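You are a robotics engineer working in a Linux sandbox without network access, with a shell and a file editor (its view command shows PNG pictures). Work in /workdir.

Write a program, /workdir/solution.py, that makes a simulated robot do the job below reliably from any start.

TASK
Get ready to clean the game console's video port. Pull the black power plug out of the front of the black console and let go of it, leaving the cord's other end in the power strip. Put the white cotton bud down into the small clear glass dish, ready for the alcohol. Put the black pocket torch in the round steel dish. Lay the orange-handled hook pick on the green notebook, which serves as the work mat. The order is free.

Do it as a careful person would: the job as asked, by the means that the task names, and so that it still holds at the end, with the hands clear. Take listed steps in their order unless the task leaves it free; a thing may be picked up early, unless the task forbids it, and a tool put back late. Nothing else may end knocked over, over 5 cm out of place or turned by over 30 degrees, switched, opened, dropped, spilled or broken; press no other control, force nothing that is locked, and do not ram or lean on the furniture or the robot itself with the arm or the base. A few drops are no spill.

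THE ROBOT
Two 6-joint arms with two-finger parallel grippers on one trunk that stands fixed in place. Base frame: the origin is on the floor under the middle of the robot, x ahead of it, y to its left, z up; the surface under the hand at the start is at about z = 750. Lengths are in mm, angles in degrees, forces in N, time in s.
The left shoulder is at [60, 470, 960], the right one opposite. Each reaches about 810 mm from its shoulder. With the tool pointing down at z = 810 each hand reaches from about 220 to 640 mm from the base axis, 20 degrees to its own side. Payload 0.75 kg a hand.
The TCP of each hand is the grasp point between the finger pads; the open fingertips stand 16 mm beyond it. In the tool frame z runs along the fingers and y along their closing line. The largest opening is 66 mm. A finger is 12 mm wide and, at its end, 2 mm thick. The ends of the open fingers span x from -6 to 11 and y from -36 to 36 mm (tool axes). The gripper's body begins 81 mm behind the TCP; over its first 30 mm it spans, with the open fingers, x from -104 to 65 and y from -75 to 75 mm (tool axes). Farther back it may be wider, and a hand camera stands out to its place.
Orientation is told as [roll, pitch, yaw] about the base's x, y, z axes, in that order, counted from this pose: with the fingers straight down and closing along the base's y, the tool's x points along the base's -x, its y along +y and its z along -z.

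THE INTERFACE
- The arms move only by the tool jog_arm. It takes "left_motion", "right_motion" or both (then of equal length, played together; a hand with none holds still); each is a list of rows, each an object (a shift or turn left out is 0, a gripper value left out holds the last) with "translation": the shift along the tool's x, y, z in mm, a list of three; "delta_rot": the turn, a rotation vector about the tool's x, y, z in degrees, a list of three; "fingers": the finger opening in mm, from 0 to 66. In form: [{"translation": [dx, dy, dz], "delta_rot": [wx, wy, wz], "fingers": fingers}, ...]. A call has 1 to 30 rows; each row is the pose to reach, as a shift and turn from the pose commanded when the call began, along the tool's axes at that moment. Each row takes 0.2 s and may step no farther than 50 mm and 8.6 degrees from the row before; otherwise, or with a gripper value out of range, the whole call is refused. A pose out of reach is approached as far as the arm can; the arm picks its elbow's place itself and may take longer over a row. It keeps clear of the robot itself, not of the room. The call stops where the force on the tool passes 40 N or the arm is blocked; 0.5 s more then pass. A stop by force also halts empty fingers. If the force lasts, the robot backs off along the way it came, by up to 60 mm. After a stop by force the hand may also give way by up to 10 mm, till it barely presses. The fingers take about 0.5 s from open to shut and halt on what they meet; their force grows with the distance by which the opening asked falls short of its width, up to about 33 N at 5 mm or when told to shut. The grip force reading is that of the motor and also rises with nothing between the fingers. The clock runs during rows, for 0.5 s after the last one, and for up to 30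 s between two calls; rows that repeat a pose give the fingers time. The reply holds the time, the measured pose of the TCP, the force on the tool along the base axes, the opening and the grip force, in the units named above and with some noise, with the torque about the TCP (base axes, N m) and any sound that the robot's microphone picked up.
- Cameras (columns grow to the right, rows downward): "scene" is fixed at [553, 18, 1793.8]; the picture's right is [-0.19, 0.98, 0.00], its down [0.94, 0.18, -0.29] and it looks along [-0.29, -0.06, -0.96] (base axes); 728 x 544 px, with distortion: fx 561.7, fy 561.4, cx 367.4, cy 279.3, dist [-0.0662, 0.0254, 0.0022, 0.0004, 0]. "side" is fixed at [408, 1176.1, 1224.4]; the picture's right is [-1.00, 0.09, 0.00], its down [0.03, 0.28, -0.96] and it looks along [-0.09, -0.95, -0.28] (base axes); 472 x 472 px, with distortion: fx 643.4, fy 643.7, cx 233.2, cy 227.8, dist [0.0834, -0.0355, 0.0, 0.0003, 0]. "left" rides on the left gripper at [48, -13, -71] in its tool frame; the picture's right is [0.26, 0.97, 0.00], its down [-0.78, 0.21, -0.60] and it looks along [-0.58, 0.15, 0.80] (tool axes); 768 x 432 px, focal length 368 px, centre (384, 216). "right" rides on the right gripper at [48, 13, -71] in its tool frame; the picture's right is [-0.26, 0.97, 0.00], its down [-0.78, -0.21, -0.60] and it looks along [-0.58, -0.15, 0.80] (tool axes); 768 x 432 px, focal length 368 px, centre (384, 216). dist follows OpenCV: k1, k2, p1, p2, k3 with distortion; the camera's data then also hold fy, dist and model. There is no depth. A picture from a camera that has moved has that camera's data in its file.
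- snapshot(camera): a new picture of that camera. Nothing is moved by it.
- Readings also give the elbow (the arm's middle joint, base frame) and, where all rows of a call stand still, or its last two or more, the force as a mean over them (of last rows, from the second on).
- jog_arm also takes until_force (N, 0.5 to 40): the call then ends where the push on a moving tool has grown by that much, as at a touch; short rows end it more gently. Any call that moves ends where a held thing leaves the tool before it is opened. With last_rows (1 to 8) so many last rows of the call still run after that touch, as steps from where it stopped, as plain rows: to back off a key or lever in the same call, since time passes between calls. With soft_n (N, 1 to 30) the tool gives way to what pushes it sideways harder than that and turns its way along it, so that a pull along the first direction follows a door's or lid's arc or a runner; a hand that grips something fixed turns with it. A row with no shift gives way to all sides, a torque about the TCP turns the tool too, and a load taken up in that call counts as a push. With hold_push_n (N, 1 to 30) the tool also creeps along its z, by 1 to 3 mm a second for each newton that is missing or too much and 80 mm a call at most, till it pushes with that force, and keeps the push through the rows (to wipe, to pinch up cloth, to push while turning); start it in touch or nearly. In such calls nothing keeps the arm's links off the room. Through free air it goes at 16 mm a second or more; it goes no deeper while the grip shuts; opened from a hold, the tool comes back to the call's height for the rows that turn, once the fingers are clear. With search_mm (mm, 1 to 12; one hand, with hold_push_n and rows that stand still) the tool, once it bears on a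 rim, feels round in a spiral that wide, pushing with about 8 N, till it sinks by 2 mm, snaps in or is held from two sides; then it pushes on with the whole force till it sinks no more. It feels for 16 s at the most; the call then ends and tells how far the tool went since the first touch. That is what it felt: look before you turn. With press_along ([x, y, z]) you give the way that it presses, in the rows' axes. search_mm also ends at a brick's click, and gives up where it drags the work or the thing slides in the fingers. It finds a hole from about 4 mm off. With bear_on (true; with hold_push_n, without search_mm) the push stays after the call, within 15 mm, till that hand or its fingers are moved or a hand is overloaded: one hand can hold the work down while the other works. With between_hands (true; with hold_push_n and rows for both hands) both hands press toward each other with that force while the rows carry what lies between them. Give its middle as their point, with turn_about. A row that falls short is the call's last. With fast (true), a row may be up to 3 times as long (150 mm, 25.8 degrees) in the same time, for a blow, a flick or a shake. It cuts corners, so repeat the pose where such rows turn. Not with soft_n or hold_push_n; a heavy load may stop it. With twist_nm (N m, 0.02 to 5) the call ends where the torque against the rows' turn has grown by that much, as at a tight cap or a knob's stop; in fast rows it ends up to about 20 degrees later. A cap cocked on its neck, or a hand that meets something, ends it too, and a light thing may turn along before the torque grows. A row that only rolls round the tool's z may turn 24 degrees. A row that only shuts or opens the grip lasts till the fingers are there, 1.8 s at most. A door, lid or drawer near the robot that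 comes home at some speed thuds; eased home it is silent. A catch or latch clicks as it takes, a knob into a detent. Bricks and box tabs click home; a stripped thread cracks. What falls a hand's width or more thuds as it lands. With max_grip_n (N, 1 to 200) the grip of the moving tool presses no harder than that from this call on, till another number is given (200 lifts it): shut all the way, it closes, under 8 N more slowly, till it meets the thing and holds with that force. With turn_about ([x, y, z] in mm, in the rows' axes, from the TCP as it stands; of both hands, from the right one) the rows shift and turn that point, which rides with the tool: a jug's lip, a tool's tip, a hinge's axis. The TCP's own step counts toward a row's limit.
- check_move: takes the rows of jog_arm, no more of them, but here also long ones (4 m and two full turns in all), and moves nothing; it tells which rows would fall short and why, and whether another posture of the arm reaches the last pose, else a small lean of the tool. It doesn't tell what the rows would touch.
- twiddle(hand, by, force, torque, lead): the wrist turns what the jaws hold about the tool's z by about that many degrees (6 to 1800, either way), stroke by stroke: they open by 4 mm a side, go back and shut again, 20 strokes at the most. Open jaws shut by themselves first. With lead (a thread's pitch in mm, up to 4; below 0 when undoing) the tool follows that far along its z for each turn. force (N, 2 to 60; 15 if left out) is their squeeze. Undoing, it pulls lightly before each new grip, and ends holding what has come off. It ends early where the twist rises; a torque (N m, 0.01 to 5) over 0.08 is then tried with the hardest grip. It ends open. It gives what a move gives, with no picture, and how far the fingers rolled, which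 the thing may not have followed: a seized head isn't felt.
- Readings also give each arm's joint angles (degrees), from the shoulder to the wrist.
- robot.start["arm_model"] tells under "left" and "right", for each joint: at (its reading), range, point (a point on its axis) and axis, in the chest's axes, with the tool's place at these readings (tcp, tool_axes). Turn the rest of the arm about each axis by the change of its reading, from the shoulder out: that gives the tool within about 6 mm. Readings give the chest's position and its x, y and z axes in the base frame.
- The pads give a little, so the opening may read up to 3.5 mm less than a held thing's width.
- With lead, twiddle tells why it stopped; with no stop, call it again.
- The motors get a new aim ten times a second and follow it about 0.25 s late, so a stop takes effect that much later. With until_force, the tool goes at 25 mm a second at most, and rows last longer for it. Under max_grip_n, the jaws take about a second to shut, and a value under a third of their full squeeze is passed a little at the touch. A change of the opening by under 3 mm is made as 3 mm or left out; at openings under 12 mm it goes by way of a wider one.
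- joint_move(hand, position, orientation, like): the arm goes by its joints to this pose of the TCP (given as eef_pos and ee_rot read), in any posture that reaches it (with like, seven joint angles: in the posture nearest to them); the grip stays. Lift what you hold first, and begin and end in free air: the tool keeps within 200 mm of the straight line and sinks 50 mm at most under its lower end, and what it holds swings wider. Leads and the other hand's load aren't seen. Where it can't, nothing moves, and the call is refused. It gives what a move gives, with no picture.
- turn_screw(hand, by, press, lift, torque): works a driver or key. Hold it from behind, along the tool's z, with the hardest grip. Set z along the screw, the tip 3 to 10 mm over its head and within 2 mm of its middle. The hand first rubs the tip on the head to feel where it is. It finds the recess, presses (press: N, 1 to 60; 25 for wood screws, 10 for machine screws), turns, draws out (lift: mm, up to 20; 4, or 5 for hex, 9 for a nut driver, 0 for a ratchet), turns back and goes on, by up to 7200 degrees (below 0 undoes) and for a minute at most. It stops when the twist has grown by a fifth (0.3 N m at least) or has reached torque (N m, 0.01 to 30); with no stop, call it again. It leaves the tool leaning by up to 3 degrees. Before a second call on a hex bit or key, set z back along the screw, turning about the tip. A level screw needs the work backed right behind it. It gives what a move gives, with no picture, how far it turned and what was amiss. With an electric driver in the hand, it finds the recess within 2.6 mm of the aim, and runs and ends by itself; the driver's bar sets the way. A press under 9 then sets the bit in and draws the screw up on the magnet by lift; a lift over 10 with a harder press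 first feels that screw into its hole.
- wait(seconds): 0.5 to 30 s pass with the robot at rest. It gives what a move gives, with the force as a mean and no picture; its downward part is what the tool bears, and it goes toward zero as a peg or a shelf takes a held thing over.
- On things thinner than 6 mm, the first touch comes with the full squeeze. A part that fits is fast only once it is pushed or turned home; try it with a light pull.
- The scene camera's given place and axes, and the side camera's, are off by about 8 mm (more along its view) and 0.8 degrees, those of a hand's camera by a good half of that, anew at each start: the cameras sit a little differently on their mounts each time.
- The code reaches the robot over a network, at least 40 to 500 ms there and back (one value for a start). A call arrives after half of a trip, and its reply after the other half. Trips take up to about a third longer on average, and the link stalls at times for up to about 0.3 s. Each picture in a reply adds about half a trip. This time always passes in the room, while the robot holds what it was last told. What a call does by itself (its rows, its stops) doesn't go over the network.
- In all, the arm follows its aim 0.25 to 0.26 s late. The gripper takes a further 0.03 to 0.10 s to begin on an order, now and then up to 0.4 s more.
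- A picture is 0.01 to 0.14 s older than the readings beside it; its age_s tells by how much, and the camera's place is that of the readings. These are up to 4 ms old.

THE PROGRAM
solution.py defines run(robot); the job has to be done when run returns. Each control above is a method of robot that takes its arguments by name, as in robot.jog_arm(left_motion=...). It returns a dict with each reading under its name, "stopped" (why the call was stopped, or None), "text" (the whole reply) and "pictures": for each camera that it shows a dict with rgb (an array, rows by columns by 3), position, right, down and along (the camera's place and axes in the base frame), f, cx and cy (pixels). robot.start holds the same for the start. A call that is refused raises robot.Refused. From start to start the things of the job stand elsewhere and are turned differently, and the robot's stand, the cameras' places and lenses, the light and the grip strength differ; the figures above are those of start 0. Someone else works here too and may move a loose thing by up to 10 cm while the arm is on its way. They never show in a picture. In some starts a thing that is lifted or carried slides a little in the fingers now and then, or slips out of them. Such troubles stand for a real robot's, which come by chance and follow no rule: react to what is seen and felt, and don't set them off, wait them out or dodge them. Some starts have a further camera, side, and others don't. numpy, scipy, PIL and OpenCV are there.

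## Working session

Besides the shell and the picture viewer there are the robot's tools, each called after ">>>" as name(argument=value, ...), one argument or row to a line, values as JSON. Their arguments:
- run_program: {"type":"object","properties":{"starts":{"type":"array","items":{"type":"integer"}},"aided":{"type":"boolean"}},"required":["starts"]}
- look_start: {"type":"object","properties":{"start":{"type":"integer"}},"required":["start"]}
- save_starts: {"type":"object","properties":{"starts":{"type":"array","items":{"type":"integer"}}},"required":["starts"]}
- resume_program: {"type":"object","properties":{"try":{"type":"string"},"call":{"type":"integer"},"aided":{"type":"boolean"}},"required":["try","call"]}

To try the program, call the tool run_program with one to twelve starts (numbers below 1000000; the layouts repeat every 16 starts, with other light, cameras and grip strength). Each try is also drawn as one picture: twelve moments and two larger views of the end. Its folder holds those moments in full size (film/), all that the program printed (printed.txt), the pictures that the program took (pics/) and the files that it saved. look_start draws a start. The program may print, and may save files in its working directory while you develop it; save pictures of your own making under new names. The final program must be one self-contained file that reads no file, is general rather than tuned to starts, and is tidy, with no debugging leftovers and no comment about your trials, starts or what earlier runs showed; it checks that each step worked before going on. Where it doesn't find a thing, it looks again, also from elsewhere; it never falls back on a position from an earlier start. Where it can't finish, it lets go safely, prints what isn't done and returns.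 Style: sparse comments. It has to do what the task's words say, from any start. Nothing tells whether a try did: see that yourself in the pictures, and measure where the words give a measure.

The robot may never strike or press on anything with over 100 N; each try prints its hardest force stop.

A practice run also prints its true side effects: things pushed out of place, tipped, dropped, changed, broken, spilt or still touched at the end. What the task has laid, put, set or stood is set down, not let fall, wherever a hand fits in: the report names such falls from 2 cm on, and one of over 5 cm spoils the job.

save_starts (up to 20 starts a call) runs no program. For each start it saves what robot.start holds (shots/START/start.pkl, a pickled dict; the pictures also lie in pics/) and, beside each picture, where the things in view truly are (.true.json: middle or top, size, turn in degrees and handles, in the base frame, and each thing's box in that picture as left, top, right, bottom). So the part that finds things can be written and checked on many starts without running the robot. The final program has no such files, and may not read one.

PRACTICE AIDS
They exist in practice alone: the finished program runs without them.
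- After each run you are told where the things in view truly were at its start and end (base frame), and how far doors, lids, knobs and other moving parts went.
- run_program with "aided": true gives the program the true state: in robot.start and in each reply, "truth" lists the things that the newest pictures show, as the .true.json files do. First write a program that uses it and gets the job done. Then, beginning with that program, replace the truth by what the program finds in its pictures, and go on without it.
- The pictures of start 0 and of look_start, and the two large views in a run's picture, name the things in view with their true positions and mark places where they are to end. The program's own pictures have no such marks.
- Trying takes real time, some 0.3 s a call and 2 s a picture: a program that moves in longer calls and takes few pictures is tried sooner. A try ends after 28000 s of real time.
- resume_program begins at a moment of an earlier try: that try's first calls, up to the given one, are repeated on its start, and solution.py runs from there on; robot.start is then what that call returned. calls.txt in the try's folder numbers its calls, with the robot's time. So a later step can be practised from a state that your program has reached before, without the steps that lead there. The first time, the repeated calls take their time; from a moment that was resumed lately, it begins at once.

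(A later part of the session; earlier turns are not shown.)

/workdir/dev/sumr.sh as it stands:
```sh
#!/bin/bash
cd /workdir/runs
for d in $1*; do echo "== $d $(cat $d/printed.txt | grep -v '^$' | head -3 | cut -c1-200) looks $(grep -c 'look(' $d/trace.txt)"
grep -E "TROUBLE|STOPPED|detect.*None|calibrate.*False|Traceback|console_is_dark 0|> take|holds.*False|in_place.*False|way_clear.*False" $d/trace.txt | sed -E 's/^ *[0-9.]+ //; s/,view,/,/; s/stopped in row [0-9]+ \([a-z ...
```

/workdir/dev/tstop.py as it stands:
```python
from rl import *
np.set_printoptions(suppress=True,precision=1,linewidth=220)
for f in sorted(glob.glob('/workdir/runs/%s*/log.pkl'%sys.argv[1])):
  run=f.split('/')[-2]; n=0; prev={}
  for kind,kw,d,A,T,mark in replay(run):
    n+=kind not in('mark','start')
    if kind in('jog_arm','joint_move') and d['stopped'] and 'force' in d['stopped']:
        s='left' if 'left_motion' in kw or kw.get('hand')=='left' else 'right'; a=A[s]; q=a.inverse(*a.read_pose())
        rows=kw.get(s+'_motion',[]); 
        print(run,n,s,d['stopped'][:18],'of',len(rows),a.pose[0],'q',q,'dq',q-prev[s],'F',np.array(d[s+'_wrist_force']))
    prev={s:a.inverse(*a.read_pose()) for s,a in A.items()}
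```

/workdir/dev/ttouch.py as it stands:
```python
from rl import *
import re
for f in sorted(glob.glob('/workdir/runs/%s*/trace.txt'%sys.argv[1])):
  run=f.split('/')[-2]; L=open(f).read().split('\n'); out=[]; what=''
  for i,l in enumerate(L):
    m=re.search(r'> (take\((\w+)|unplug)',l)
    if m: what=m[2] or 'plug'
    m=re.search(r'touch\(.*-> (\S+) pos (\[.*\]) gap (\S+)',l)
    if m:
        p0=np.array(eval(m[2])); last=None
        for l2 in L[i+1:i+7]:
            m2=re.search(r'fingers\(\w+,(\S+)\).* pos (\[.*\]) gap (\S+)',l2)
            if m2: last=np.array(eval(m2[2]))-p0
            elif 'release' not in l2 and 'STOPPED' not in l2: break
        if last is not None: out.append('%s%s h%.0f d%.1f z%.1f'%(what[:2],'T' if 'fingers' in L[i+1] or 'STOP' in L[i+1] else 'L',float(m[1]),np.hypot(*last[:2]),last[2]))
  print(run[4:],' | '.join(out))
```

>>> run_program(
  starts=[57,64,65,66,67,68,69,70,71,72,73,74],
  aided=true,
)

```text
start 57: the program ran to its end; ended at 435 s after 245 calls; force stops 1, the hardest at 40 N; side effects: none; picture: runs/026_start57/film.png
truly, at the start (base frame, mm): console power plug middle [607.0, -98.0, 779.0], turned -90.0 degrees; cotton bud middle [420.0, 79.0, 752.0], turned -74.0 degrees; small glass dish middle [404.0, -83.0, 767.0], turned 71.0 degrees; pocket torch middle [431.0, -220.0, 760.0], turned -91.0 degrees; steel parts dish middle [269.0, -202.0, 771.0], turned 94.0 degrees; hook pick middle [240.0, 15.0, 758.0], turned -90.0 degrees; notebook middle [304.0, 298.0, 756.0], turned 164.0 degrees; console video plug middle [515.0, 97.0, 755.0], turned -140.0 degrees; torch button middle [430.0, -235.0, 770.0], slid to -0.0 (shut 0.0, open 2.0); wooden toothpick middle [465.0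, -252.0, 753.0], turned 13.0 degrees; bottle cap middle [635.0, -322.0, 937.0], turned -102.0 degrees; video lead middle [612.0, 252.0, 754.0]; alcohol bottle middle [635.0, -322.0, 846.0], turned -102.0 degrees; console power button middle [672.0, -84.0, 807.0], slid to -0.0 (shut 0.0, open 2.0); console power cord middle [642.0, -154.0, 763.0]
truly, at the end (base frame, mm): console power plug middle [584.0, -122.0, 760.0], turned -75.0 degrees; cotton bud middle [403.0, -95.0, 779.0], turned -90.0 degrees; small glass dish middle [404.0, -83.0, 767.0], turned 71.0 degrees; pocket torch middle [269.0, -196.0, 774.0], turned -71.0 degrees; steel parts dish middle [269.0, -202.0, 771.0], turned 94.0 degrees; hook pick middle [304.0, 298.0, 771.0], turned -110.0 degrees; notebook middle [304.0, 298.0, 756.0], turned 164.0 degrees; number two button middle [482.0, 544.0, 779.0], slid to -0.0 (shut 0.0, open 2.0); number three button middle [482.0, 525.0, 779.0], slid to -0.0 (shut 0.0, open 2.0); number one button middle [482.0, 563.0, 779.0], slid to -0.0 (shut 0.0, open 2.0); number four button middle [482.0, 506.0, 779.0], slid to -0.0 (shut 0.0, open 2.0); left thumb stick middle [507.0, 579.0, 791.0], turned to 0.0 degrees (shut 0.0, open 20.0); right thumb stick middle [507.0, 491.0, 791.0], turned to 0.0 degrees (shut 0.0, open 20.0); link button middle [506.0, 535.0, 779.0], slid to -0.0 (shut 0.0, open 2.0); game controller middle [480.0, 535.0, 764.0], turned -90.0 degrees; left stick dome middle [507.0, 579.0, 778.0], turned to -0.0 degrees (shut 0.0, open 20.0)
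truly, parts that move: torch button slides from 0 (shut) to 2 (open) mm: -0 at the start, -0 to -0 on the way, -0 at the end; console power button slides from 0 (shut) to 2 (open) mm: -0 at the start, -0 to -0 on the way, -0 at the end; number two button slides from 0 (shut) to 2 (open) mm: -0 at the start, -0 to -0 on the way, -0 at the end; number three button slides from 0 (shut) to 2 (open) mm: -0 at the start, -0 to -0 on the way, -0 at the end; number one button slides from 0 (shut) to 2 (open) mm: -0 at the start, -0 to -0 on the way, -0 at the end; number four button slides from 0 (shut) to 2 (open) mm: -0 at the start, -0 to -0 on the way, -0 at the end; left thumb stick turns from 0 (shut) to 20 (open) degrees: 0 at the start, 0 to 0 on the way, 0 at the end; right thumb stick turns from 0 (shut) to 20 (open) degrees: 0 at the start, 0 to 0 on the way, 0 at the end

start 64: the program ran to its end; ended at 537 s after 291 calls; force stops 0; side effects: none; picture: runs/026_start64/film.png
truly, at the start (base frame, mm): console power plug middle [607.0, -98.0, 779.0], turned -90.0 degrees; cotton bud middle [327.0, -23.0, 752.0], turned -99.0 degrees; small glass dish middle [387.0, -82.0, 767.0], turned 152.0 degrees; pocket torch middle [431.0, -220.0, 760.0], turned -91.0 degrees; steel parts dish middle [298.0, -316.0, 771.0], turned 102.0 degrees; hook pick middle [233.0, -80.0, 758.0], turned 79.0 degrees; notebook middle [325.0, 236.0, 756.0], turned 155.0 degrees; torch button middle [430.0, -235.0, 770.0], slid to -0.0 (shut 0.0, open 2.0); console video plug middle [515.0, 97.0, 755.0], turned -140.0 degrees; wooden toothpick middle [465.0, -252.0, 753.0], turned 13.0 degrees; bottle cap middle [635.0, -322.0, 937.0], turned -102.0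 degrees
truly, at the end (base frame, mm): console power plug middle [590.0, -118.0, 760.0], turned -83.0 degrees; cotton bud middle [396.0, -90.0, 780.0], turned 138.0 degrees; small glass dish middle [387.0, -82.0, 767.0], turned 152.0 degrees; pocket torch middle [298.0, -310.0, 774.0], turned -90.0 degrees; steel parts dish middle [298.0, -316.0, 771.0], turned 102.0 degrees; hook pick middle [321.0, 240.0, 771.0], turned 70.0 degrees; notebook middle [325.0, 236.0, 756.0], turned 155.0 degrees; number two button middle [482.0, 545.0, 779.0], slid to -0.0 (shut 0.0, open 2.0); number three button middle [482.0, 526.0, 779.0], slid to -0.0 (shut 0.0, open 2.0); number one button middle [482.0, 564.0, 779.0], slid to -0.0 (shut 0.0, open 2.0); number four button middle [482.0, 507.0, 779.0], slid to -0.0 (shut 0.0, open 2.0); left thumb stick middle [507.0, 579.0, 791.0], turned to 0.0 degrees (shut 0.0, open 20.0); right thumb stick middle [507.0, 491.0, 791.0], turned to 0.0 degrees (shut 0.0, open 20.0); link button middle [506.0, 535.0, 779.0], slid to -0.0 (shut 0.0, open 2.0); game controller middle [480.0, 535.0, 764.0], turned -90.0 degrees; left stick dome middle [507.0, 579.0, 778.0], turned to 0.0 degrees (shut 0.0, open 20.0)
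truly, parts that move: torch button slides from 0 (shut) to 2 (open) mm: -0 at the start, -0 to -0 on the way, -0 at the end; number two button slides from 0 (shut) to 2 (open) mm: -0 at the start, -0 to -0 on the way, -0 at the end; number three button slides from 0 (shut) to 2 (open) mm: -0 at the start, -0 to -0 on the way, -0 at the end; number one button slides from 0 (shut) to 2 (open) mm: -0 at the start, -0 to -0 on the way, -0 at the end; number four button slides from 0 (shut) to 2 (open) mm: -0 at the start, -0 to -0 on the way, -0 at the end; left thumb stick turns from 0 (shut) to 20 (open) degrees: 0 at the start, 0 to 0 on the way, 0 at the end; right thumb stick turns from 0 (shut) to 20 (open) degrees: 0 at the start, 0 to 0 on the way, 0 at the end; link button slides from 0 (shut) to 2 (open) mm: -0 at the start, -0 to -0 on the way, -0 at the end

start 65: the program ran to its end; ended at 497 s after 269 calls; force stops 1, the hardest at 40 N; side effects: none; picture: runs/026_start65/film.png
truly, at the start (base frame, mm): console power plug middle [607.0, -98.0, 779.0], turned -90.0 degrees; cotton bud middle [314.0, 52.0, 752.0], turned -20.0 degrees; small glass dish middle [489.0, -17.0, 767.0], turned 123.0 degrees; pocket torch middle [431.0, -220.0, 760.0], turned -91.0 degrees; steel parts dish middle [309.0, -276.0, 771.0], turned 96.0 degrees; hook pick middle [346.0, -73.0, 758.0], turned 31.0 degrees; notebook middle [349.0, 267.0, 756.0], turned -178.0 degrees; torch button middle [430.0, -235.0, 770.0], slid to -0.0 (shut 0.0, open 2.0); wooden toothpick middle [465.0, -253.0, 753.0], turned 13.0 degrees; bottle cap middle [635.0, -322.0, 937.0], turned -102.0 degrees; console video plug middle [515.0, 97.0, 755.0],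 turned -140.0 degrees; alcohol bottle middle [635.0, -322.0, 846.0], turned -102.0 degrees; video lead middle [612.0, 251.0, 754.0]; console power cord middle [642.0, -154.0, 763.0]; console power button middle [672.0, -84.0, 807.0], slid to -0.0 (shut 0.0, open 2.0); power strip switch middle [722.0, -225.0, 783.0], turned to 12.0 degrees (shut -12.0, open 12.0)
truly, at the end (base frame, mm): console power plug middle [585.0, -122.0, 760.0], turned -76.0 degrees; cotton bud middle [490.0, -29.0, 779.0], turned 99.0 degrees; small glass dish middle [489.0, -17.0, 767.0], turned 123.0 degrees; pocket torch middle [309.0, -273.0, 774.0], turned -101.0 degrees; steel parts dish middle [309.0, -276.0, 771.0], turned 96.0 degrees; hook pick middle [344.0, 267.0, 771.0], turned 90.0 degrees; notebook middle [349.0, 267.0, 756.0], turned -178.0 degrees; number two button middle [482.0, 544.0, 779.0], slid to -0.0 (shut 0.0, open 2.0); number three button middle [482.0, 525.0, 779.0], slid to -0.0 (shut 0.0, open 2.0); number one button middle [482.0, 563.0, 779.0], slid to -0.0 (shut 0.0, open 2.0); number four button middle [482.0, 506.0, 779.0], slid to -0.0 (shut 0.0, open 2.0); right thumb stick middle [507.0, 491.0, 791.0], turned to 0.0 degrees (shut 0.0, open 20.0); link button middle [506.0, 535.0, 779.0], slid to -0.0 (shut 0.0, open 2.0); game controller middle [480.0, 535.0, 764.0], turned -90.0 degrees; right stick dome middle [507.0, 491.0, 778.0], turned to -0.0 degrees (shut 0.0, open 20.0); torch button middle [307.0, -287.0, 784.0], slid to -0.0 (shut 0.0, open 2.0)
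truly, parts that move: torch button slides from 0 (shut) to 2 (open) mm: -0 at the start, -0 to -0 on the way, -0 at the end; console power button slides from 0 (shut) to 2 (open) mm: -0 at the start, -0 to -0 on the way, -0 at the end; power strip switch turns from -12 (shut) to 12 (open) degrees: 12 at the start, 12 to 12 on the way, 12 at the end; number two button slides from 0 (shut) to 2 (open) mm: -0 at the start, -0 to -0 on the way, -0 at the end; number three button slides from 0 (shut) to 2 (open) mm: -0 at the start, -0 to -0 on the way, -0 at the end; number one button slides from 0 (shut) to 2 (open) mm: -0 at the start, -0 to -0 on the way, -0 at the end; number four button slides from 0 (shut) to 2 (open) mm: -0 at the start, -0 to -0 on the way, -0 at the end; right thumb stick turns from 0 (shut) to 20 (open) degrees: 0 at the start, 0 to 0 on the way, 0 at the end

start 66: the program ran to its end; ended at 509 s after 294 calls; force stops 0; side effects: none; picture: runs/026_start66/film.png
truly, at the start (base frame, mm): console power plug middle [657.0, -148.0, 779.0], turned -90.0 degrees; cotton bud middle [405.0, 8.0, 752.0], turned -65.0 degrees; small glass dish middle [323.0, -141.0, 767.0], turned 73.0 degrees; pocket torch middle [481.0, -270.0, 760.0], turned -91.0 degrees; steel parts dish middle [339.0, -387.0, 771.0], turned 56.0 degrees; hook pick middle [386.0, -213.0, 758.0], turned 172.0 degrees; notebook middle [337.0, 211.0, 756.0], turned -86.0 degrees; console video plug middle [565.0, 47.0, 755.0], turned -140.0 degrees; torch button middle [480.0, -285.0, 770.0], slid to -0.0 (shut 0.0, open 2.0); wooden toothpick middle [515.0, -302.0, 753.0], turned 13.0 degrees; bottle cap middle [685.0, -372.0, 937.0], turned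 -102.0 degrees; video lead middle [662.0, 202.0, 754.0]; alcohol bottle middle [685.0, -372.0, 846.0], turned -102.0 degrees
truly, at the end (base frame, mm): console power plug middle [636.0, -173.0, 760.0], turned -79.0 degrees; cotton bud middle [333.0, -147.0, 779.0], turned -29.0 degrees; small glass dish middle [323.0, -141.0, 767.0], turned 73.0 degrees; pocket torch middle [345.0, -385.0, 774.0], turned -79.0 degrees; steel parts dish middle [339.0, -387.0, 771.0], turned 56.0 degrees; hook pick middle [337.0, 204.0, 771.0], turned -180.0 degrees; notebook middle [337.0, 211.0, 756.0], turned -86.0 degrees; torch button middle [348.0, -399.0, 784.0], slid to -0.0 (shut 0.0, open 2.0); left thumb stick middle [557.0, 529.0, 791.0], turned to 0.0 degrees (shut 0.0, open 20.0); game controller middle [530.0, 485.0, 764.0], turned -90.0 degrees; right thumb stick middle [557.0, 441.0, 791.0], turned to 0.0 degrees (shut 0.0, open 20.0); bottle cap middle [685.0, -372.0, 937.0], turned -102.0 degrees; wooden toothpick middle [516.0, -302.0, 751.0], turned 13.0 degrees; flowered mug middle [559.0, -820.0, 802.0], turned -131.0 degrees; small usb plug middle [626.0, 398.0, 754.0], turned 175.0 degrees; alcohol bottle middle [685.0, -372.0, 846.0], turned -102.0 degrees
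truly, parts that move: torch button slides from 0 (shut) to 2 (open) mm: -0 at the start, -0 to -0 on the way, -0 at the end; number one button slides from 0 (shut) to 2 (open) mm: -0 at the start, -0 to -0 on the way, -0 at the end; number two button slides from 0 (shut) to 2 (open) mm: -0 at the start, -0 to -0 on the way, -0 at the end; number three button slides from 0 (shut) to 2 (open) mm: -0 at the start, -0 to -0 on the way, -0 at the end; left thumb stick turns from 0 (shut) to 20 (open) degrees: 0 at the start, 0 to 0 on the way, 0 at the end; right thumb stick turns from 0 (shut) to 20 (open) degrees: 0 at the start, 0 to 0 on the way, 0 at the end; number four button slides from 0 (shut) to 2 (open) mm: -0 at the start, -0 to -0 on the way, -0 at the end; right stick dome turns from 0 (shut) to 20 (open) degrees: -0 at the start, -0 to -0 on the way, -0 at the end

start 67: the program ran to its end; ended at 607 s after 315 calls; force stops 1, the hardest at 40 N; side effects: none; picture: runs/026_start67/film.png
truly, at the start (base frame, mm): console power plug middle [657.0, -148.0, 779.0], turned -90.0 degrees; cotton bud middle [276.0, 23.0, 752.0], turned 110.0 degrees; small glass dish middle [488.0, -101.0, 767.0], turned -133.0 degrees; pocket torch middle [481.0, -270.0, 760.0], turned -91.0 degrees; steel parts dish middle [314.0, -403.0, 771.0], turned 77.0 degrees; hook pick middle [341.0, -158.0, 758.0], turned 63.0 degrees; notebook middle [344.0, 175.0, 756.0], turned -80.0 degrees; torch button middle [480.0, -285.0, 770.0], slid to -0.0 (shut 0.0, open 2.0); bottle cap middle [685.0, -372.0, 937.0], turned -102.0 degrees; wooden toothpick middle [515.0, -302.0, 753.0], turned 13.0 degrees; console video plug middle [565.0, 47.0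, 755.0], turned -140.0 degrees; alcohol bottle middle [685.0, -372.0, 846.0], turned -102.0 degrees; console power cord middle [692.0, -204.0, 763.0]; video lead middle [662.0, 202.0, 754.0]; console power button middle [722.0, -134.0, 807.0], slid to -0.0 (shut 0.0, open 2.0); power strip switch middle [772.0, -275.0, 783.0], turned to 12.0 degrees (shut -12.0, open 12.0)
truly, at the end (base frame, mm): console power plug middle [640.0, -174.0, 760.0], turned -83.0 degrees; cotton bud middle [484.0, -90.0, 779.0], turned -70.0 degrees; small glass dish middle [488.0, -101.0, 767.0], turned -133.0 degrees; pocket torch middle [315.0, -401.0, 774.0], turned -101.0 degrees; steel parts dish middle [314.0, -403.0, 771.0], turned 77.0 degrees; hook pick middle [340.0, 173.0, 771.0], turned 10.0 degrees; notebook middle [344.0, 175.0, 756.0], turned -80.0 degrees; torch button middle [313.0, -415.0, 784.0], slid to -0.0 (shut 0.0, open 2.0); game controller middle [530.0, 485.0, 764.0], turned -90.0 degrees; bottle cap middle [685.0, -372.0, 937.0], turned -102.0 degrees; wooden toothpick middle [516.0, -302.0, 751.0], turned 13.0 degrees; flowered mug middle [559.0, -820.0, 802.0], turned -131.0 degrees; alcohol bottle middle [685.0, -372.0, 846.0], turned -102.0 degrees
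truly, parts that move: torch button slides from 0 (shut) to 2 (open) mm: -0 at the start, -0 to -0 on the way, -0 at the end; console power button slides from 0 (shut) to 2 (open) mm: -0 at the start, -0 to -0 on the way, -0 at the end; power strip switch turns from -12 (shut) to 12 (open) degrees: 12 at the start, 12 to 12 on the way, 12 at the end; number four button slides from 0 (shut) to 2 (open) mm: -0 at the start, -0 to -0 on the way, -0 at the end; right thumb stick turns from 0 (shut) to 20 (open) degrees: 0 at the start, 0 to 0 on the way, 0 at the end; number three button slides from 0 (shut) to 2 (open) mm: -0 at the start, -0 to -0 on the way, -0 at the end; right stick dome turns from 0 (shut) to 20 (open) degrees: 0 at the start, 0 to 0 on the way, 0 at the end; number two button slides from 0 (shut) to 2 (open) mm: -0 at the start, -0 to -0 on the way, -0 at the end

start 68: the program ran to its end; ended at 516 s after 257 calls; force stops 0; side effects: none; picture: runs/026_start68/film.png
truly, at the start (base frame, mm): console power plug middle [607.0, -98.0, 779.0], turned -90.0 degrees; cotton bud middle [379.0, -11.0, 752.0], turned -137.0 degrees; small glass dish middle [385.0, -96.0, 767.0], turned -76.0 degrees; pocket torch middle [431.0, -220.0, 760.0], turned -91.0 degrees; steel parts dish middle [261.0, -214.0, 771.0], turned -97.0 degrees; hook pick middle [224.0, -1.0, 758.0], turned -101.0 degrees; notebook middle [303.0, 284.0, 756.0], turned 89.0 degrees; torch button middle [430.0, -235.0, 770.0], slid to -0.0 (shut 0.0, open 2.0); wooden toothpick middle [465.0, -252.0, 753.0], turned 13.0 degrees; bottle cap middle [635.0, -322.0, 937.0], turned -102.0 degrees; console video plug middle [515.0, 97.0, 755.0], turned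 -140.0 degrees; alcohol bottle middle [635.0, -322.0, 846.0], turned -102.0 degrees; console power cord middle [642.0, -154.0, 763.0]; console power button middle [672.0, -84.0, 807.0], slid to -0.0 (shut 0.0, open 2.0); power strip switch middle [722.0, -225.0, 783.0], turned to 12.0 degrees (shut -12.0, open 12.0); video lead middle [612.0, 252.0, 754.0]
truly, at the end (base frame, mm): console power plug middle [585.0, -117.0, 760.0], turned -75.0 degrees; cotton bud middle [383.0, -107.0, 779.0], turned 90.0 degrees; small glass dish middle [385.0, -95.0, 767.0], turned -76.0 degrees; pocket torch middle [264.0, -207.0, 774.0], turned -70.0 degrees; steel parts dish middle [261.0, -214.0, 771.0], turned -98.0 degrees; hook pick middle [301.0, 291.0, 771.0], turned 1.0 degrees; notebook middle [303.0, 284.0, 756.0], turned 89.0 degrees; number two button middle [482.0, 545.0, 779.0], slid to -0.0 (shut 0.0, open 2.0); number three button middle [482.0, 526.0, 779.0], slid to -0.0 (shut 0.0, open 2.0); number one button middle [482.0, 564.0, 779.0], slid to -0.0 (shut 0.0, open 2.0); number four button middle [482.0, 507.0, 779.0], slid to -0.0 (shut 0.0, open 2.0); left thumb stick middle [507.0, 579.0, 791.0], turned to 0.0 degrees (shut 0.0, open 20.0); right thumb stick middle [507.0, 491.0, 791.0], turned to 0.0 degrees (shut 0.0, open 20.0); link button middle [506.0, 535.0, 779.0], slid to -0.0 (shut 0.0, open 2.0); game controller middle [480.0, 535.0, 764.0], turned -90.0 degrees; left stick dome middle [507.0, 579.0, 778.0], turned to 0.0 degrees (shut 0.0, open 20.0)
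truly, parts that move: torch button slides from 0 (shut) to 2 (open) mm: -0 at the start, -0 to -0 on the way, -0 at the end; console power button slides from 0 (shut) to 2 (open) mm: -0 at the start, -0 to -0 on the way, -0 at the end; power strip switch turns from -12 (shut) to 12 (open) degrees: 12 at the start, 12 to 12 on the way, 12 at the end; number two button slides from 0 (shut) to 2 (open) mm: -0 at the start, -0 to -0 on the way, -0 at the end; number three button slides from 0 (shut) to 2 (open) mm: -0 at the start, -0 to -0 on the way, -0 at the end; number one button slides from 0 (shut) to 2 (open) mm: -0 at the start, -0 to -0 on the way, -0 at the end; number four button slides from 0 (shut) to 2 (open) mm: -0 at the start, -0 to -0 on the way, -0 at the end; left thumb stick turns from 0 (shut) to 20 (open) degrees: 0 at the start, 0 to 0 on the way, 0 at the end

start 69: the program ran to its end; ended at 513 s after 275 calls; force stops 1, the hardest at 40 N; side effects: none; picture: runs/026_start69/film.png
truly, at the start (base frame, mm): console power plug middle [657.0, -148.0, 779.0], turned -90.0 degrees; cotton bud middle [290.0, -4.0, 752.0], turned -136.0 degrees; small glass dish middle [529.0, -232.0, 767.0], turned 94.0 degrees; pocket torch middle [481.0, -270.0, 760.0], turned -91.0 degrees; steel parts dish middle [336.0, -340.0, 771.0], turned -34.0 degrees; hook pick middle [362.0, -130.0, 758.0], turned -17.0 degrees; notebook middle [356.0, 166.0, 756.0], turned 102.0 degrees; torch button middle [480.0, -285.0, 770.0], slid to -0.0 (shut 0.0, open 2.0); wooden toothpick middle [515.0, -303.0, 753.0], turned 13.0 degrees; bottle cap middle [685.0, -372.0, 937.0], turned -102.0 degrees; console video plug middle [565.0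, 47.0, 755.0], turned -140.0 degrees; alcohol bottle middle [685.0, -372.0, 846.0], turned -102.0 degrees
truly, at the end (base frame, mm): console power plug middle [637.0, -173.0, 760.0], turned -79.0 degrees; cotton bud middle [537.0, -241.0, 779.0], turned 128.0 degrees; small glass dish middle [529.0, -232.0, 767.0], turned 94.0 degrees; pocket torch middle [335.0, -337.0, 774.0], turned -92.0 degrees; steel parts dish middle [336.0, -340.0, 771.0], turned -34.0 degrees; hook pick middle [352.0, 169.0, 771.0], turned 10.0 degrees; notebook middle [356.0, 166.0, 756.0], turned 102.0 degrees; torch button middle [335.0, -352.0, 784.0], slid to -0.0 (shut 0.0, open 2.0); left thumb stick middle [557.0, 529.0, 791.0], turned to 0.0 degrees (shut 0.0, open 20.0); left stick dome middle [557.0, 529.0, 778.0], turned to -0.0 degrees (shut 0.0, open 20.0); game controller middle [530.0, 485.0, 764.0], turned -90.0 degrees; right thumb stick middle [557.0, 441.0, 791.0], turned to 0.0 degrees (shut 0.0, open 20.0); right stick dome middle [557.0, 441.0, 778.0], turned to -0.0 degrees (shut 0.0, open 20.0); bottle cap middle [685.0, -372.0, 937.0], turned -102.0 degrees; wooden toothpick middle [516.0, -303.0, 751.0], turned 13.0 degrees; small usb plug middle [626.0, 398.0, 754.0], turned 175.0 degrees
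truly, parts that move: torch button slides from 0 (shut) to 2 (open) mm: -0 at the start, -0 to -0 on the way, -0 at the end; left thumb stick turns from 0 (shut) to 20 (open) degrees: 0 at the start, 0 to 0 on the way, 0 at the end; left stick dome turns from 0 (shut) to 20 (open) degrees: -0 at the start, -0 to -0 on the way, -0 at the end; right thumb stick turns from 0 (shut) to 20 (open) degrees: 0 at the start, 0 to 0 on the way, 0 at the end; right stick dome turns from 0 (shut) to 20 (open) degrees: -0 at the start, -0 to -0 on the way, -0 at the end; number four button slides from 0 (shut) to 2 (open) mm: -0 at the start, -0 to -0 on the way, -0 at the end; number three button slides from 0 (shut) to 2 (open) mm: -0 at the start, -0 to -0 on the way, -0 at the end; number two button slides from 0 (shut) to 2 (open) mm: -0 at the start, -0 to -0 on the way, -0 at the end

start 70: the program ran to its end; ended at 506 s after 273 calls; force stops 0; side effects: none; picture: runs/026_start70/film.png
truly, at the start (base frame, mm): console power plug middle [607.0, -198.0, 779.0], turned -90.0 degrees; cotton bud middle [407.0, -88.0, 752.0], turned 158.0 degrees; small glass dish middle [362.0, -194.0, 767.0], turned 41.0 degrees; pocket torch middle [431.0, -320.0, 760.0], turned -91.0 degrees; steel parts dish middle [302.0, -417.0, 771.0], turned 7.0 degrees; hook pick middle [249.0, -132.0, 758.0], turned 179.0 degrees; notebook middle [307.0, 75.0, 756.0], turned 26.0 degrees; torch button middle [430.0, -335.0, 770.0], slid to -0.0 (shut 0.0, open 2.0); console video plug middle [515.0, -3.0, 755.0], turned -140.0 degrees; wooden toothpick middle [465.0, -352.0, 753.0], turned 13.0 degrees; bottle cap middle [635.0, -422.0, 937.0], turned -102.0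 degrees; alcohol bottle middle [635.0, -422.0, 846.0], turned -102.0 degrees; video lead middle [612.0, 152.0, 754.0]; console power button middle [672.0, -184.0, 807.0], slid to -0.0 (shut 0.0, open 2.0); console power cord middle [642.0, -254.0, 763.0]; disc lid middle [746.0, -47.0, 809.0], turned to -0.0 degrees (shut 0.0, open 100.0)
truly, at the end (base frame, mm): console power plug middle [586.0, -221.0, 760.0], turned -78.0 degrees; cotton bud middle [353.0, -186.0, 779.0], turned 129.0 degrees; small glass dish middle [362.0, -194.0, 767.0], turned 41.0 degrees; pocket torch middle [304.0, -412.0, 774.0], turned -100.0 degrees; steel parts dish middle [302.0, -417.0, 771.0], turned 7.0 degrees; hook pick middle [306.0, 71.0, 771.0], turned 110.0 degrees; notebook middle [307.0, 75.0, 756.0], turned 26.0 degrees; torch button middle [302.0, -427.0, 784.0], slid to -0.0 (shut 0.0, open 2.0); number one button middle [482.0, 463.0, 779.0], slid to -0.0 (shut 0.0, open 2.0); left thumb stick middle [507.0, 479.0, 791.0], turned to 0.0 degrees (shut 0.0, open 20.0); number two button middle [482.0, 444.0, 779.0], slid to -0.0 (shut 0.0, open 2.0); left stick dome middle [507.0, 479.0, 778.0], turned to 0.0 degrees (shut 0.0, open 20.0); number three button middle [482.0, 425.0, 779.0], slid to -0.0 (shut 0.0, open 2.0); number four button middle [482.0, 406.0, 779.0], slid to -0.0 (shut 0.0, open 2.0); link button middle [506.0, 435.0, 779.0], slid to -0.0 (shut 0.0, open 2.0); game controller middle [480.0, 435.0, 764.0], turned -90.0 degrees
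truly, parts that move: torch button slides from 0 (shut) to 2 (open) mm: -0 at the start, -0 to -0 on the way, -0 at the end; console power button slides from 0 (shut) to 2 (open) mm: -0 at the start, -0 to -0 on the way, -0 at the end; disc lid turns from 0 (shut) to 100 (open) degrees: -0 at the start, -0 to -0 on the way, -0 at the end; number one button slides from 0 (shut) to 2 (open) mm: -0 at the start, -0 to -0 on the way, -0 at the end; left thumb stick turns from 0 (shut) to 20 (open) degrees: 0 at the start, 0 to 0 on the way, 0 at the end; number two button slides from 0 (shut) to 2 (open) mm: -0 at the start, -0 to -0 on the way, -0 at the end; left stick dome turns from 0 (shut) to 20 (open) degrees: 0 at the start, 0 to 0 on the way, 0 at the end; number three button slides from 0 (shut) to 2 (open) mm: -0 at the start, -0 to -0 on the way, -0 at the end

start 71: the program ran to its end; ended at 420 s after 240 calls; force stops 0; side effects: none; picture: runs/026_start71/film.png
truly, at the start (base frame, mm): console power plug middle [657.0, -248.0, 779.0], turned -90.0 degrees; cotton bud middle [298.0, -165.0, 752.0], turned 23.0 degrees; small glass dish middle [485.0, -186.0, 767.0], turned -104.0 degrees; pocket torch middle [481.0, -370.0, 760.0], turned -91.0 degrees; steel parts dish middle [351.0, -372.0, 771.0], turned -101.0 degrees; hook pick middle [326.0, -240.0, 758.0], turned -168.0 degrees; notebook middle [404.0, 124.0, 756.0], turned 10.0 degrees; torch button middle [480.0, -385.0, 770.0], slid to -0.0 (shut 0.0, open 2.0); console video plug middle [565.0, -53.0, 755.0], turned -140.0 degrees; wooden toothpick middle [515.0, -403.0, 753.0], turned 13.0 degrees; bottle cap middle [685.0, -472.0, 937.0], turned -102.0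 degrees; video lead middle [662.0, 101.0, 754.0]; alcohol bottle middle [685.0, -472.0, 846.0], turned -102.0 degrees; console power cord middle [692.0, -304.0, 763.0]; right thumb stick middle [557.0, 341.0, 791.0], turned to 0.0 degrees (shut 0.0, open 20.0); right stick dome middle [557.0, 341.0, 778.0], turned to 0.0 degrees (shut 0.0, open 20.0)
truly, at the end (base frame, mm): console power plug middle [637.0, -269.0, 760.0], turned -78.0 degrees; cotton bud middle [479.0, -176.0, 779.0], turned -61.0 degrees; small glass dish middle [485.0, -186.0, 767.0], turned -104.0 degrees; pocket torch middle [351.0, -366.0, 774.0], turned -82.0 degrees; steel parts dish middle [350.0, -372.0, 771.0], turned -102.0 degrees; hook pick middle [408.0, 129.0, 771.0], turned 79.0 degrees; notebook middle [404.0, 124.0, 756.0], turned 10.0 degrees; torch button middle [353.0, -381.0, 784.0], slid to -0.0 (shut 0.0, open 2.0); number two button middle [532.0, 394.0, 779.0], slid to -0.0 (shut 0.0, open 2.0); number three button middle [532.0, 375.0, 779.0], slid to -0.0 (shut 0.0, open 2.0); game controller middle [530.0, 385.0, 764.0], turned -90.0 degrees; number four button middle [532.0, 356.0, 779.0], slid to -0.0 (shut 0.0, open 2.0); link button middle [556.0, 385.0, 779.0], slid to -0.0 (shut 0.0, open 2.0); wooden toothpick middle [518.0, -402.0, 751.0], turned 13.0 degrees; bottle cap middle [685.0, -472.0, 937.0], turned -102.0 degrees; right thumb stick middle [557.0, 341.0, 791.0], turned to 0.0 degrees (shut 0.0, open 20.0)
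truly, parts that move: torch button slides from 0 (shut) to 2 (open) mm: -0 at the start, -0 to -0 on the way, -0 at the end; right thumb stick turns from 0 (shut) to 20 (open) degrees: 0 at the start, 0 to 0 on the way, 0 at the end; right stick dome turns from 0 (shut) to 20 (open) degrees: 0 at the start, 0 to 0 on the way, 0 at the end; number two button slides from 0 (shut) to 2 (open) mm: -0 at the start, -0 to -0 on the way, -0 at the end; number three button slides from 0 (shut) to 2 (open) mm: -0 at the start, -0 to -0 on the way, -0 at the end; number four button slides from 0 (shut) to 2 (open) mm: -0 at the start, -0 to -0 on the way, -0 at the end; link button slides from 0 (shut) to 2 (open) mm: -0 at the start, -0 to -0 on the way, -0 at the end; number one button slides from 0 (shut) to 2 (open) mm: -0 at the start, -0 to -0 on the way, -0 at the end

start 72: the program ran to its end; ended at 461 s after 239 calls; force stops 0; side effects: none; picture: runs/026_start72/film.png
truly, at the start (base frame, mm): console power plug middle [657.0, -198.0, 779.0], turned -90.0 degrees; cotton bud middle [408.0, 14.0, 752.0], turned -46.0 degrees; small glass dish middle [473.0, -194.0, 767.0], turned 61.0 degrees; pocket torch middle [481.0, -320.0, 760.0], turned -91.0 degrees; steel parts dish middle [352.0, -347.0, 771.0], turned 14.0 degrees; hook pick middle [388.0, -90.0, 758.0], turned 4.0 degrees; notebook middle [341.0, 225.0, 756.0], turned 15.0 degrees; console video plug middle [565.0, -3.0, 755.0], turned -140.0 degrees; torch button middle [480.0, -335.0, 770.0], slid to -0.0 (shut 0.0, open 2.0); wooden toothpick middle [515.0, -352.0, 753.0], turned 13.0 degrees; bottle cap middle [685.0, -422.0, 937.0], turned -102.0 degrees;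 video lead middle [662.0, 152.0, 754.0]; alcohol bottle middle [685.0, -422.0, 846.0], turned -102.0 degrees; console power cord middle [692.0, -254.0, 763.0]; console power button middle [722.0, -184.0, 807.0], slid to -0.0 (shut 0.0, open 2.0)
truly, at the end (base frame, mm): console power plug middle [636.0, -225.0, 760.0], turned -80.0 degrees; cotton bud middle [483.0, -202.0, 779.0], turned -49.0 degrees; small glass dish middle [473.0, -194.0, 767.0], turned 61.0 degrees; pocket torch middle [350.0, -344.0, 774.0], turned -90.0 degrees; steel parts dish middle [352.0, -347.0, 771.0], turned 14.0 degrees; hook pick middle [340.0, 224.0, 771.0], turned 100.0 degrees; notebook middle [341.0, 225.0, 756.0], turned 15.0 degrees; torch button middle [350.0, -358.0, 784.0], slid to -0.0 (shut 0.0, open 2.0); number one button middle [532.0, 464.0, 779.0], slid to -0.0 (shut 0.0, open 2.0); left thumb stick middle [557.0, 479.0, 791.0], turned to 0.0 degrees (shut 0.0, open 20.0); number two button middle [532.0, 445.0, 779.0], slid to -0.0 (shut 0.0, open 2.0); number three button middle [532.0, 426.0, 779.0], slid to -0.0 (shut 0.0, open 2.0); left stick dome middle [557.0, 479.0, 778.0], turned to 0.0 degrees (shut 0.0, open 20.0); number four button middle [532.0, 407.0, 779.0], slid to -0.0 (shut 0.0, open 2.0); game controller middle [530.0, 435.0, 764.0], turned -90.0 degrees; link button middle [556.0, 435.0, 779.0], slid to -0.0 (shut 0.0, open 2.0)
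truly, parts that move: torch button slides from 0 (shut) to 2 (open) mm: -0 at the start, -0 to -0 on the way, -0 at the end; console power button slides from 0 (shut) to 2 (open) mm: -0 at the start, -0 to -0 on the way, -0 at the end; number one button slides from 0 (shut) to 2 (open) mm: -0 at the start, -0 to -0 on the way, -0 at the end; left thumb stick turns from 0 (shut) to 20 (open) degrees: 0 at the start, 0 to 0 on the way, 0 at the end; number two button slides from 0 (shut) to 2 (open) mm: -0 at the start, -0 to -0 on the way, -0 at the end; number three button slides from 0 (shut) to 2 (open) mm: -0 at the start, -0 to -0 on the way, -0 at the end; left stick dome turns from 0 (shut) to 20 (open) degrees: 0 at the start, 0 to 0 on the way, 0 at the end; number four button slides from 0 (shut) to 2 (open) mm: -0 at the start, -0 to -0 on the way, -0 at the end

start 73: the program ran to its end; ended at 440 s after 236 calls; force stops 0; side effects: none; picture: runs/026_start73/film.png
truly, at the start (base frame, mm): console power plug middle [607.0, -98.0, 779.0], turned -90.0 degrees; cotton bud middle [420.0, 79.0, 752.0], turned -74.0 degrees; small glass dish middle [404.0, -83.0, 767.0], turned 71.0 degrees; pocket torch middle [431.0, -220.0, 760.0], turned -91.0 degrees; steel parts dish middle [269.0, -202.0, 771.0], turned 94.0 degrees; hook pick middle [240.0, 15.0, 758.0], turned -90.0 degrees; notebook middle [304.0, 298.0, 756.0], turned 164.0 degrees; torch button middle [430.0, -235.0, 770.0], slid to -0.0 (shut 0.0, open 2.0); console video plug middle [515.0, 97.0, 755.0], turned -140.0 degrees; wooden toothpick middle [465.0, -253.0, 753.0], turned 13.0 degrees; bottle cap middle [635.0, -322.0, 937.0], turned -102.0 degrees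; video lead middle [612.0, 251.0, 754.0]; alcohol bottle middle [635.0, -322.0, 846.0], turned -102.0 degrees
truly, at the end (base frame, mm): console power plug middle [585.0, -118.0, 760.0], turned -78.0 degrees; cotton bud middle [402.0, -95.0, 779.0], turned -90.0 degrees; small glass dish middle [404.0, -83.0, 767.0], turned 71.0 degrees; pocket torch middle [269.0, -200.0, 774.0], turned -71.0 degrees; steel parts dish middle [269.0, -202.0, 771.0], turned 94.0 degrees; hook pick middle [303.0, 296.0, 771.0], turned -110.0 degrees; notebook middle [304.0, 298.0, 756.0], turned 164.0 degrees; number two button middle [482.0, 544.0, 779.0], slid to -0.0 (shut 0.0, open 2.0); number three button middle [482.0, 525.0, 779.0], slid to -0.0 (shut 0.0, open 2.0); number one button middle [482.0, 563.0, 779.0], slid to -0.0 (shut 0.0, open 2.0); number four button middle [482.0, 506.0, 779.0], slid to -0.0 (shut 0.0, open 2.0); left thumb stick middle [507.0, 579.0, 791.0], turned to 0.0 degrees (shut 0.0, open 20.0); right thumb stick middle [507.0, 491.0, 791.0], turned to 0.0 degrees (shut 0.0, open 20.0); link button middle [506.0, 535.0, 779.0], slid to -0.0 (shut 0.0, open 2.0); game controller middle [480.0, 535.0, 764.0], turned -90.0 degrees; left stick dome middle [507.0, 579.0, 778.0], turned to 0.0 degrees (shut 0.0, open 20.0)
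truly, parts that move: torch button slides from 0 (shut) to 2 (open) mm: -0 at the start, -0 to -0 on the way, -0 at the end; number two button slides from 0 (shut) to 2 (open) mm: -0 at the start, -0 to -0 on the way, -0 at the end; number three button slides from 0 (shut) to 2 (open) mm: -0 at the start, -0 to -0 on the way, -0 at the end; number one button slides from 0 (shut) to 2 (open) mm: -0 at the start, -0 to -0 on the way, -0 at the end; number four button slides from 0 (shut) to 2 (open) mm: -0 at the start, -0 to -0 on the way, -0 at the end; left thumb stick turns from 0 (shut) to 20 (open) degrees: 0 at the start, 0 to 0 on the way, 0 at the end; right thumb stick turns from 0 (shut) to 20 (open) degrees: 0 at the start, 0 to 0 on the way, 0 at the end; link button slides from 0 (shut) to 2 (open) mm: -0 at the start, -0 to -0 on the way, -0 at the end

start 74: the program ran to its end; ended at 516 s after 297 calls; force stops 0; side effects: none; picture: runs/026_start74/film.png
truly, at the start (base frame, mm): console power plug middle [657.0, -148.0, 779.0], turned -90.0 degrees; cotton bud middle [443.0, 53.0, 752.0], turned 95.0 degrees; small glass dish middle [534.0, -211.0, 767.0], turned 12.0 degrees; pocket torch middle [481.0, -270.0, 760.0], turned -91.0 degrees; steel parts dish middle [329.0, -322.0, 771.0], turned -56.0 degrees; hook pick middle [445.0, -88.0, 758.0], turned -130.0 degrees; notebook middle [306.0, 118.0, 756.0], turned 180.0 degrees; console video plug middle [565.0, 47.0, 755.0], turned -140.0 degrees; torch button middle [480.0, -285.0, 770.0], slid to -0.0 (shut 0.0, open 2.0); wooden toothpick middle [515.0, -303.0, 753.0], turned 13.0 degrees; bottle cap middle [685.0, -372.0, 937.0], turned -102.0 degrees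; video lead middle [662.0, 201.0, 754.0]; console power button middle [722.0, -134.0, 807.0], slid to -0.0 (shut 0.0, open 2.0)
truly, at the end (base frame, mm): console power plug middle [635.0, -172.0, 760.0], turned -78.0 degrees; cotton bud middle [524.0, -203.0, 779.0], turned 108.0 degrees; small glass dish middle [529.0, -214.0, 767.0], turned 9.0 degrees; pocket torch middle [326.0, -321.0, 774.0], turned -94.0 degrees; steel parts dish middle [329.0, -322.0, 771.0], turned -56.0 degrees; hook pick middle [306.0, 122.0, 771.0], turned 19.0 degrees; notebook middle [306.0, 116.0, 756.0], turned 180.0 degrees; torch button middle [324.0, -335.0, 784.0], slid to -0.0 (shut 0.0, open 2.0); number one button middle [532.0, 513.0, 779.0], slid to -0.0 (shut 0.0, open 2.0); number two button middle [532.0, 494.0, 779.0], slid to -0.0 (shut 0.0, open 2.0); number three button middle [532.0, 475.0, 779.0], slid to -0.0 (shut 0.0, open 2.0); left thumb stick middle [557.0, 529.0, 791.0], turned to 0.0 degrees (shut 0.0, open 20.0); number four button middle [532.0, 456.0, 779.0], slid to -0.0 (shut 0.0, open 2.0); left stick dome middle [557.0, 529.0, 778.0], turned to -0.0 degrees (shut 0.0, open 20.0); game controller middle [530.0, 485.0, 764.0], turned -90.0 degrees; link button middle [556.0, 485.0, 779.0], slid to -0.0 (shut 0.0, open 2.0)
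truly, parts that move: torch button slides from 0 (shut) to 2 (open) mm: -0 at the start, -0 to -0 on the way, -0 at the end; console power button slides from 0 (shut) to 2 (open) mm: -0 at the start, -0 to -0 on the way, -0 at the end; number one button slides from 0 (shut) to 2 (open) mm: -0 at the start, -0 to -0 on the way, -0 at the end; number two button slides from 0 (shut) to 2 (open) mm: -0 at the start, -0 to -0 on the way, -0 at the end; number three button slides from 0 (shut) to 2 (open) mm: -0 at the start, -0 to -0 on the way, -0 at the end; left thumb stick turns from 0 (shut) to 20 (open) degrees: 0 at the start, 0 to 0 on the way, 0 at the end; number four button slides from 0 (shut) to 2 (open) mm: -0 at the start, -0 to -0 on the way, -0 at the end; left stick dome turns from 0 (shut) to 20 (open) degrees: -0 at the start, -0 to -0 on the way, -0 at the end
```

```bash
cd /workdir/dev; ./sumr.sh 026 40; python3 ttouch.py 026; python3 tstop.py 026 | cut -c1-170
```

```text
== 026_start57  looks 30
c41 detect(view,console,[590, -200, 750]) -> None ;c63 T(torch);c117 STOPPED right the force on the tool passed its limit at 40 N  pos [594, -93, 780] gap 20;c136 T(pick);c178 T(bud);
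== 026_start64  looks 40
c41 detect(view,console,[590, -200, 750]) -> None ;c59 detect(view,glass,[628, 447, 784]) -> None ;c62 detect(view,glass,[628, 447, 784]) -> None ;c71 T(torch);c141 T(pick);c184 T(bud);c209 STOPPED left the held thing left the tool pos [412, -88, 837] gap 0;c209 deliver(left) TROUBLE the left arm was stopped: the held thing left the tool;c209 holds(left) -> False ;c223 T(bud);
== 026_start65  looks 38
c60 T(torch);c68 in_place(right,torch) -> False ;c77 detect(view,torch,[440, -223, 760]) -> None ;c133 STOPPED right the force on the tool passed its limit at 40 N  pos [600, -96, 781] gap 20;c151 T(pick);c203 T(bud);
== 026_start66  looks 38
c57 detect(view,bud,[401, -6, 752]) -> None ;c60 T(torch);c65 way_clear(right,[485, -270, 766],R(y-91 t-0)) -> False ;c77 way_clear(right,[485, -270, 766],R(y-91 t-0)) -> False ;c142 T(pick);c182 T(pick);c231 T(bud);
== 026_start67  looks 37
c58 T(torch);c117 STOPPED right the force on the tool passed its limit at 40 N  pos [646, -149, 782] gap 20;c136 T(pick);c174 T(pick);c219 T(bud);c243 STOPPED right the held thing left the tool pos [462, -159, 925] gap 0;c243 look(right,glass,Spot(493,-100|0 s16),R(y-30 t-0),..) TROUBLE the right arm was stopped: the held thing l;c243 deliver(right) TROUBLE the right arm was stopped: the held thing left the tool;c243 holds(right) -> False ;c244 T(bud);
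== 026_start68  looks 33
c41 detect(view,console,[590, -200, 750]) -> None ;c64 T(torch);c130 T(pick);c173 T(bud);c179 way_clear(left,[391, 0, 766],R(y43 t-0)) -> False ;
== 026_start69  looks 35
c62 T(torch);c117 STOPPED right the force on the tool passed its limit at 40 N  pos [655, -147, 786] gap 20;c137 T(pick);c152 take(pick) TROUBLE the fingers met something above the pick;c156 T(pick);c213 T(bud);
== 026_start70  looks 35
c58 T(torch);c127 T(pick);c175 T(bud);c198 STOPPED right the held thing left the tool pos [416, -129, 855] gap 0;c198 look(right,glass,Spot(373,-193|0 s08),R(y130 t-0),..) TROUBLE the right arm was stopped: the held thing l;c198 deliver(right) TROUBLE the right arm was stopped: the held thing left the tool;c198 holds(right) -> False ;c199 T(bud);
== 026_start71  looks 30
c60 T(torch);c129 T(pick);c178 T(bud);
== 026_start72  looks 28
c58 T(torch);c129 T(pick);c173 T(bud);
== 026_start73  looks 28
c58 T(torch);c125 T(pick);c169 T(bud);
== 026_start74  looks 36
c59 T(torch);c135 T(pick);c186 T(bud);c229 T(bud);
start57 toT h0 d0.5 z0.1 | toL h1 d0.3 z0.1 | plL h-1 d2.2 z0.1 | piT h0 d0.4 z0.4 | piL h-0 d0.2 z0.3 | buT h-0 d0.2 z0.5
start64 toT h-0 d0.6 z0.4 | toL h1 d0.2 z0.1 | plL h-1 d2.7 z0.2 | piT h1 d0.3 z0.1 | piL h-1 d0.2 z0.0 | buT h0 d0.1 z0.1 | buT h-0 d2.0 z0.2
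start65 toT h-0 d1.1 z0.1 | toL h0 d1.2 z0.2 | plL h-1 d0.1 z0.1 | piT h-1 d0.1 z0.0 | piL h2 d1.4 z0.8 | buT h-1 d1.1 z0.5
start66 toT h-0 d0.1 z0.1 | toL h0 d0.1 z0.2 | plL h-2 d1.2 z1.4 | piT h-0 d0.6 z0.3 | piL h-0 d0.2 z0.2 | piT h0 d0.1 z0.1 | piL h1 d0.2 z0.2 | buT h-1 d0.8 z0.0
start67 toT h-1 d0.3 z0.0 | toL h-0 d0.4 z-0.1 | plL h-2 d0.9 z0.1 | piT h-1 d0.4 z0.2 | piL h-1 d1.3 z-0.4 | piT h1 d0.2 z0.2 | piL h0 d0.6 z0.3 | buT h-1 d1.0 z0.1 | buT h-2 d1.1 z0.1
start68 toT h0 d0.4 z0.0 | toL h2 d0.8 z0.6 | plL h-0 d0.5 z1.1 | piT h0 d1.2 z0.2 | piL h0 d0.6 z0.1 | buT h0 d0.4 z0.0
start69 toT h-0 d0.7 z-0.2 | toL h0 d0.6 z0.2 | plL h-1 d0.7 z0.5 | piT h-3 d2.3 z-0.1 | piL h-2 d0.4 z0.2 | buT h1 d0.3 z0.1
start70 toT h-1 d0.6 z0.5 | toL h0 d0.9 z0.4 | plL h-2 d0.3 z0.3 | piT h-1 d0.1 z0.1 | piL h-2 d0.6 z-0.1 | buT h-1 d1.1 z0.6 | buT h-1 d0.5 z0.4
start71 toT h0 d0.1 z0.1 | toL h0 d0.3 z0.3 | plL h-0 d0.4 z0.3 | piT h-1 d0.2 z0.3 | piL h0 d0.7 z0.1 | buT h0 d0.5 z0.7
start72 toT h-0 d0.1 z0.1 | toL h0 d1.5 z-0.1 | plL h-2 d0.8 z1.1 | piT h1 d0.2 z0.1 | piL h0 d1.5 z0.6 | buT h-1 d1.5 z-0.1
start73 toT h1 d0.4 z0.3 | toL h1 d0.4 z0.4 | plL h-0 d0.5 z-0.5 | piT h-0 d0.1 z0.5 | piL h-0 d0.8 z0.1 | buT h-0 d0.1 z0.0
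start74 toT h-0 d0.9 z-0.2 | toL h-0 d0.9 z0.0 | plL h-1 d1.0 z-0.1 | piT h1 d1.0 z-0.3 | piL h2 d0.5 z0.1 | buT h-1 d0.5 z0.1 | buL h-3 d1.9 z1.3 | buT h1 d0.5 z0.1
026_start57 117 right stopped in row 4 ( of 4 [594.8 -93.2 780.1] q [ 41.5 -22.1  53.3 -51.6  38.   86.7] dq [ 0.9 -1.9  5.3 -5.  -2.5  6.1] F [-6.1 -3.7  3. ]
026_start65 133 right stopped in row 3 ( of 4 [600.2 -96.9 781.3] q [ 41.  -20.2  44.2 -33.7  44.   62.6] dq [ 0.9 -3.   7.2 -3.2 -4.5  4.7] F [-15.8 -13.9   1.6]
026_start67 117 right stopped in row 4 ( of 4 [ 646.9 -149.5  782.2] q [ 35.4 -18.7  41.  -33.   41.   55. ] dq [ 0.5 -2.6  6.7 -3.7 -4.8  4.6] F [-31.2 -20.8   3.2]
026_start69 117 right stopped in row 3 ( of 4 [ 655.9 -147.4  786.6] q [ 33.6 -17.1  37.1 -28.4  44.6  52.4] dq [ 0.4 -3.4  7.8 -3.3 -5.5  4.4] F [-5.6 -2.4  2.6]
```

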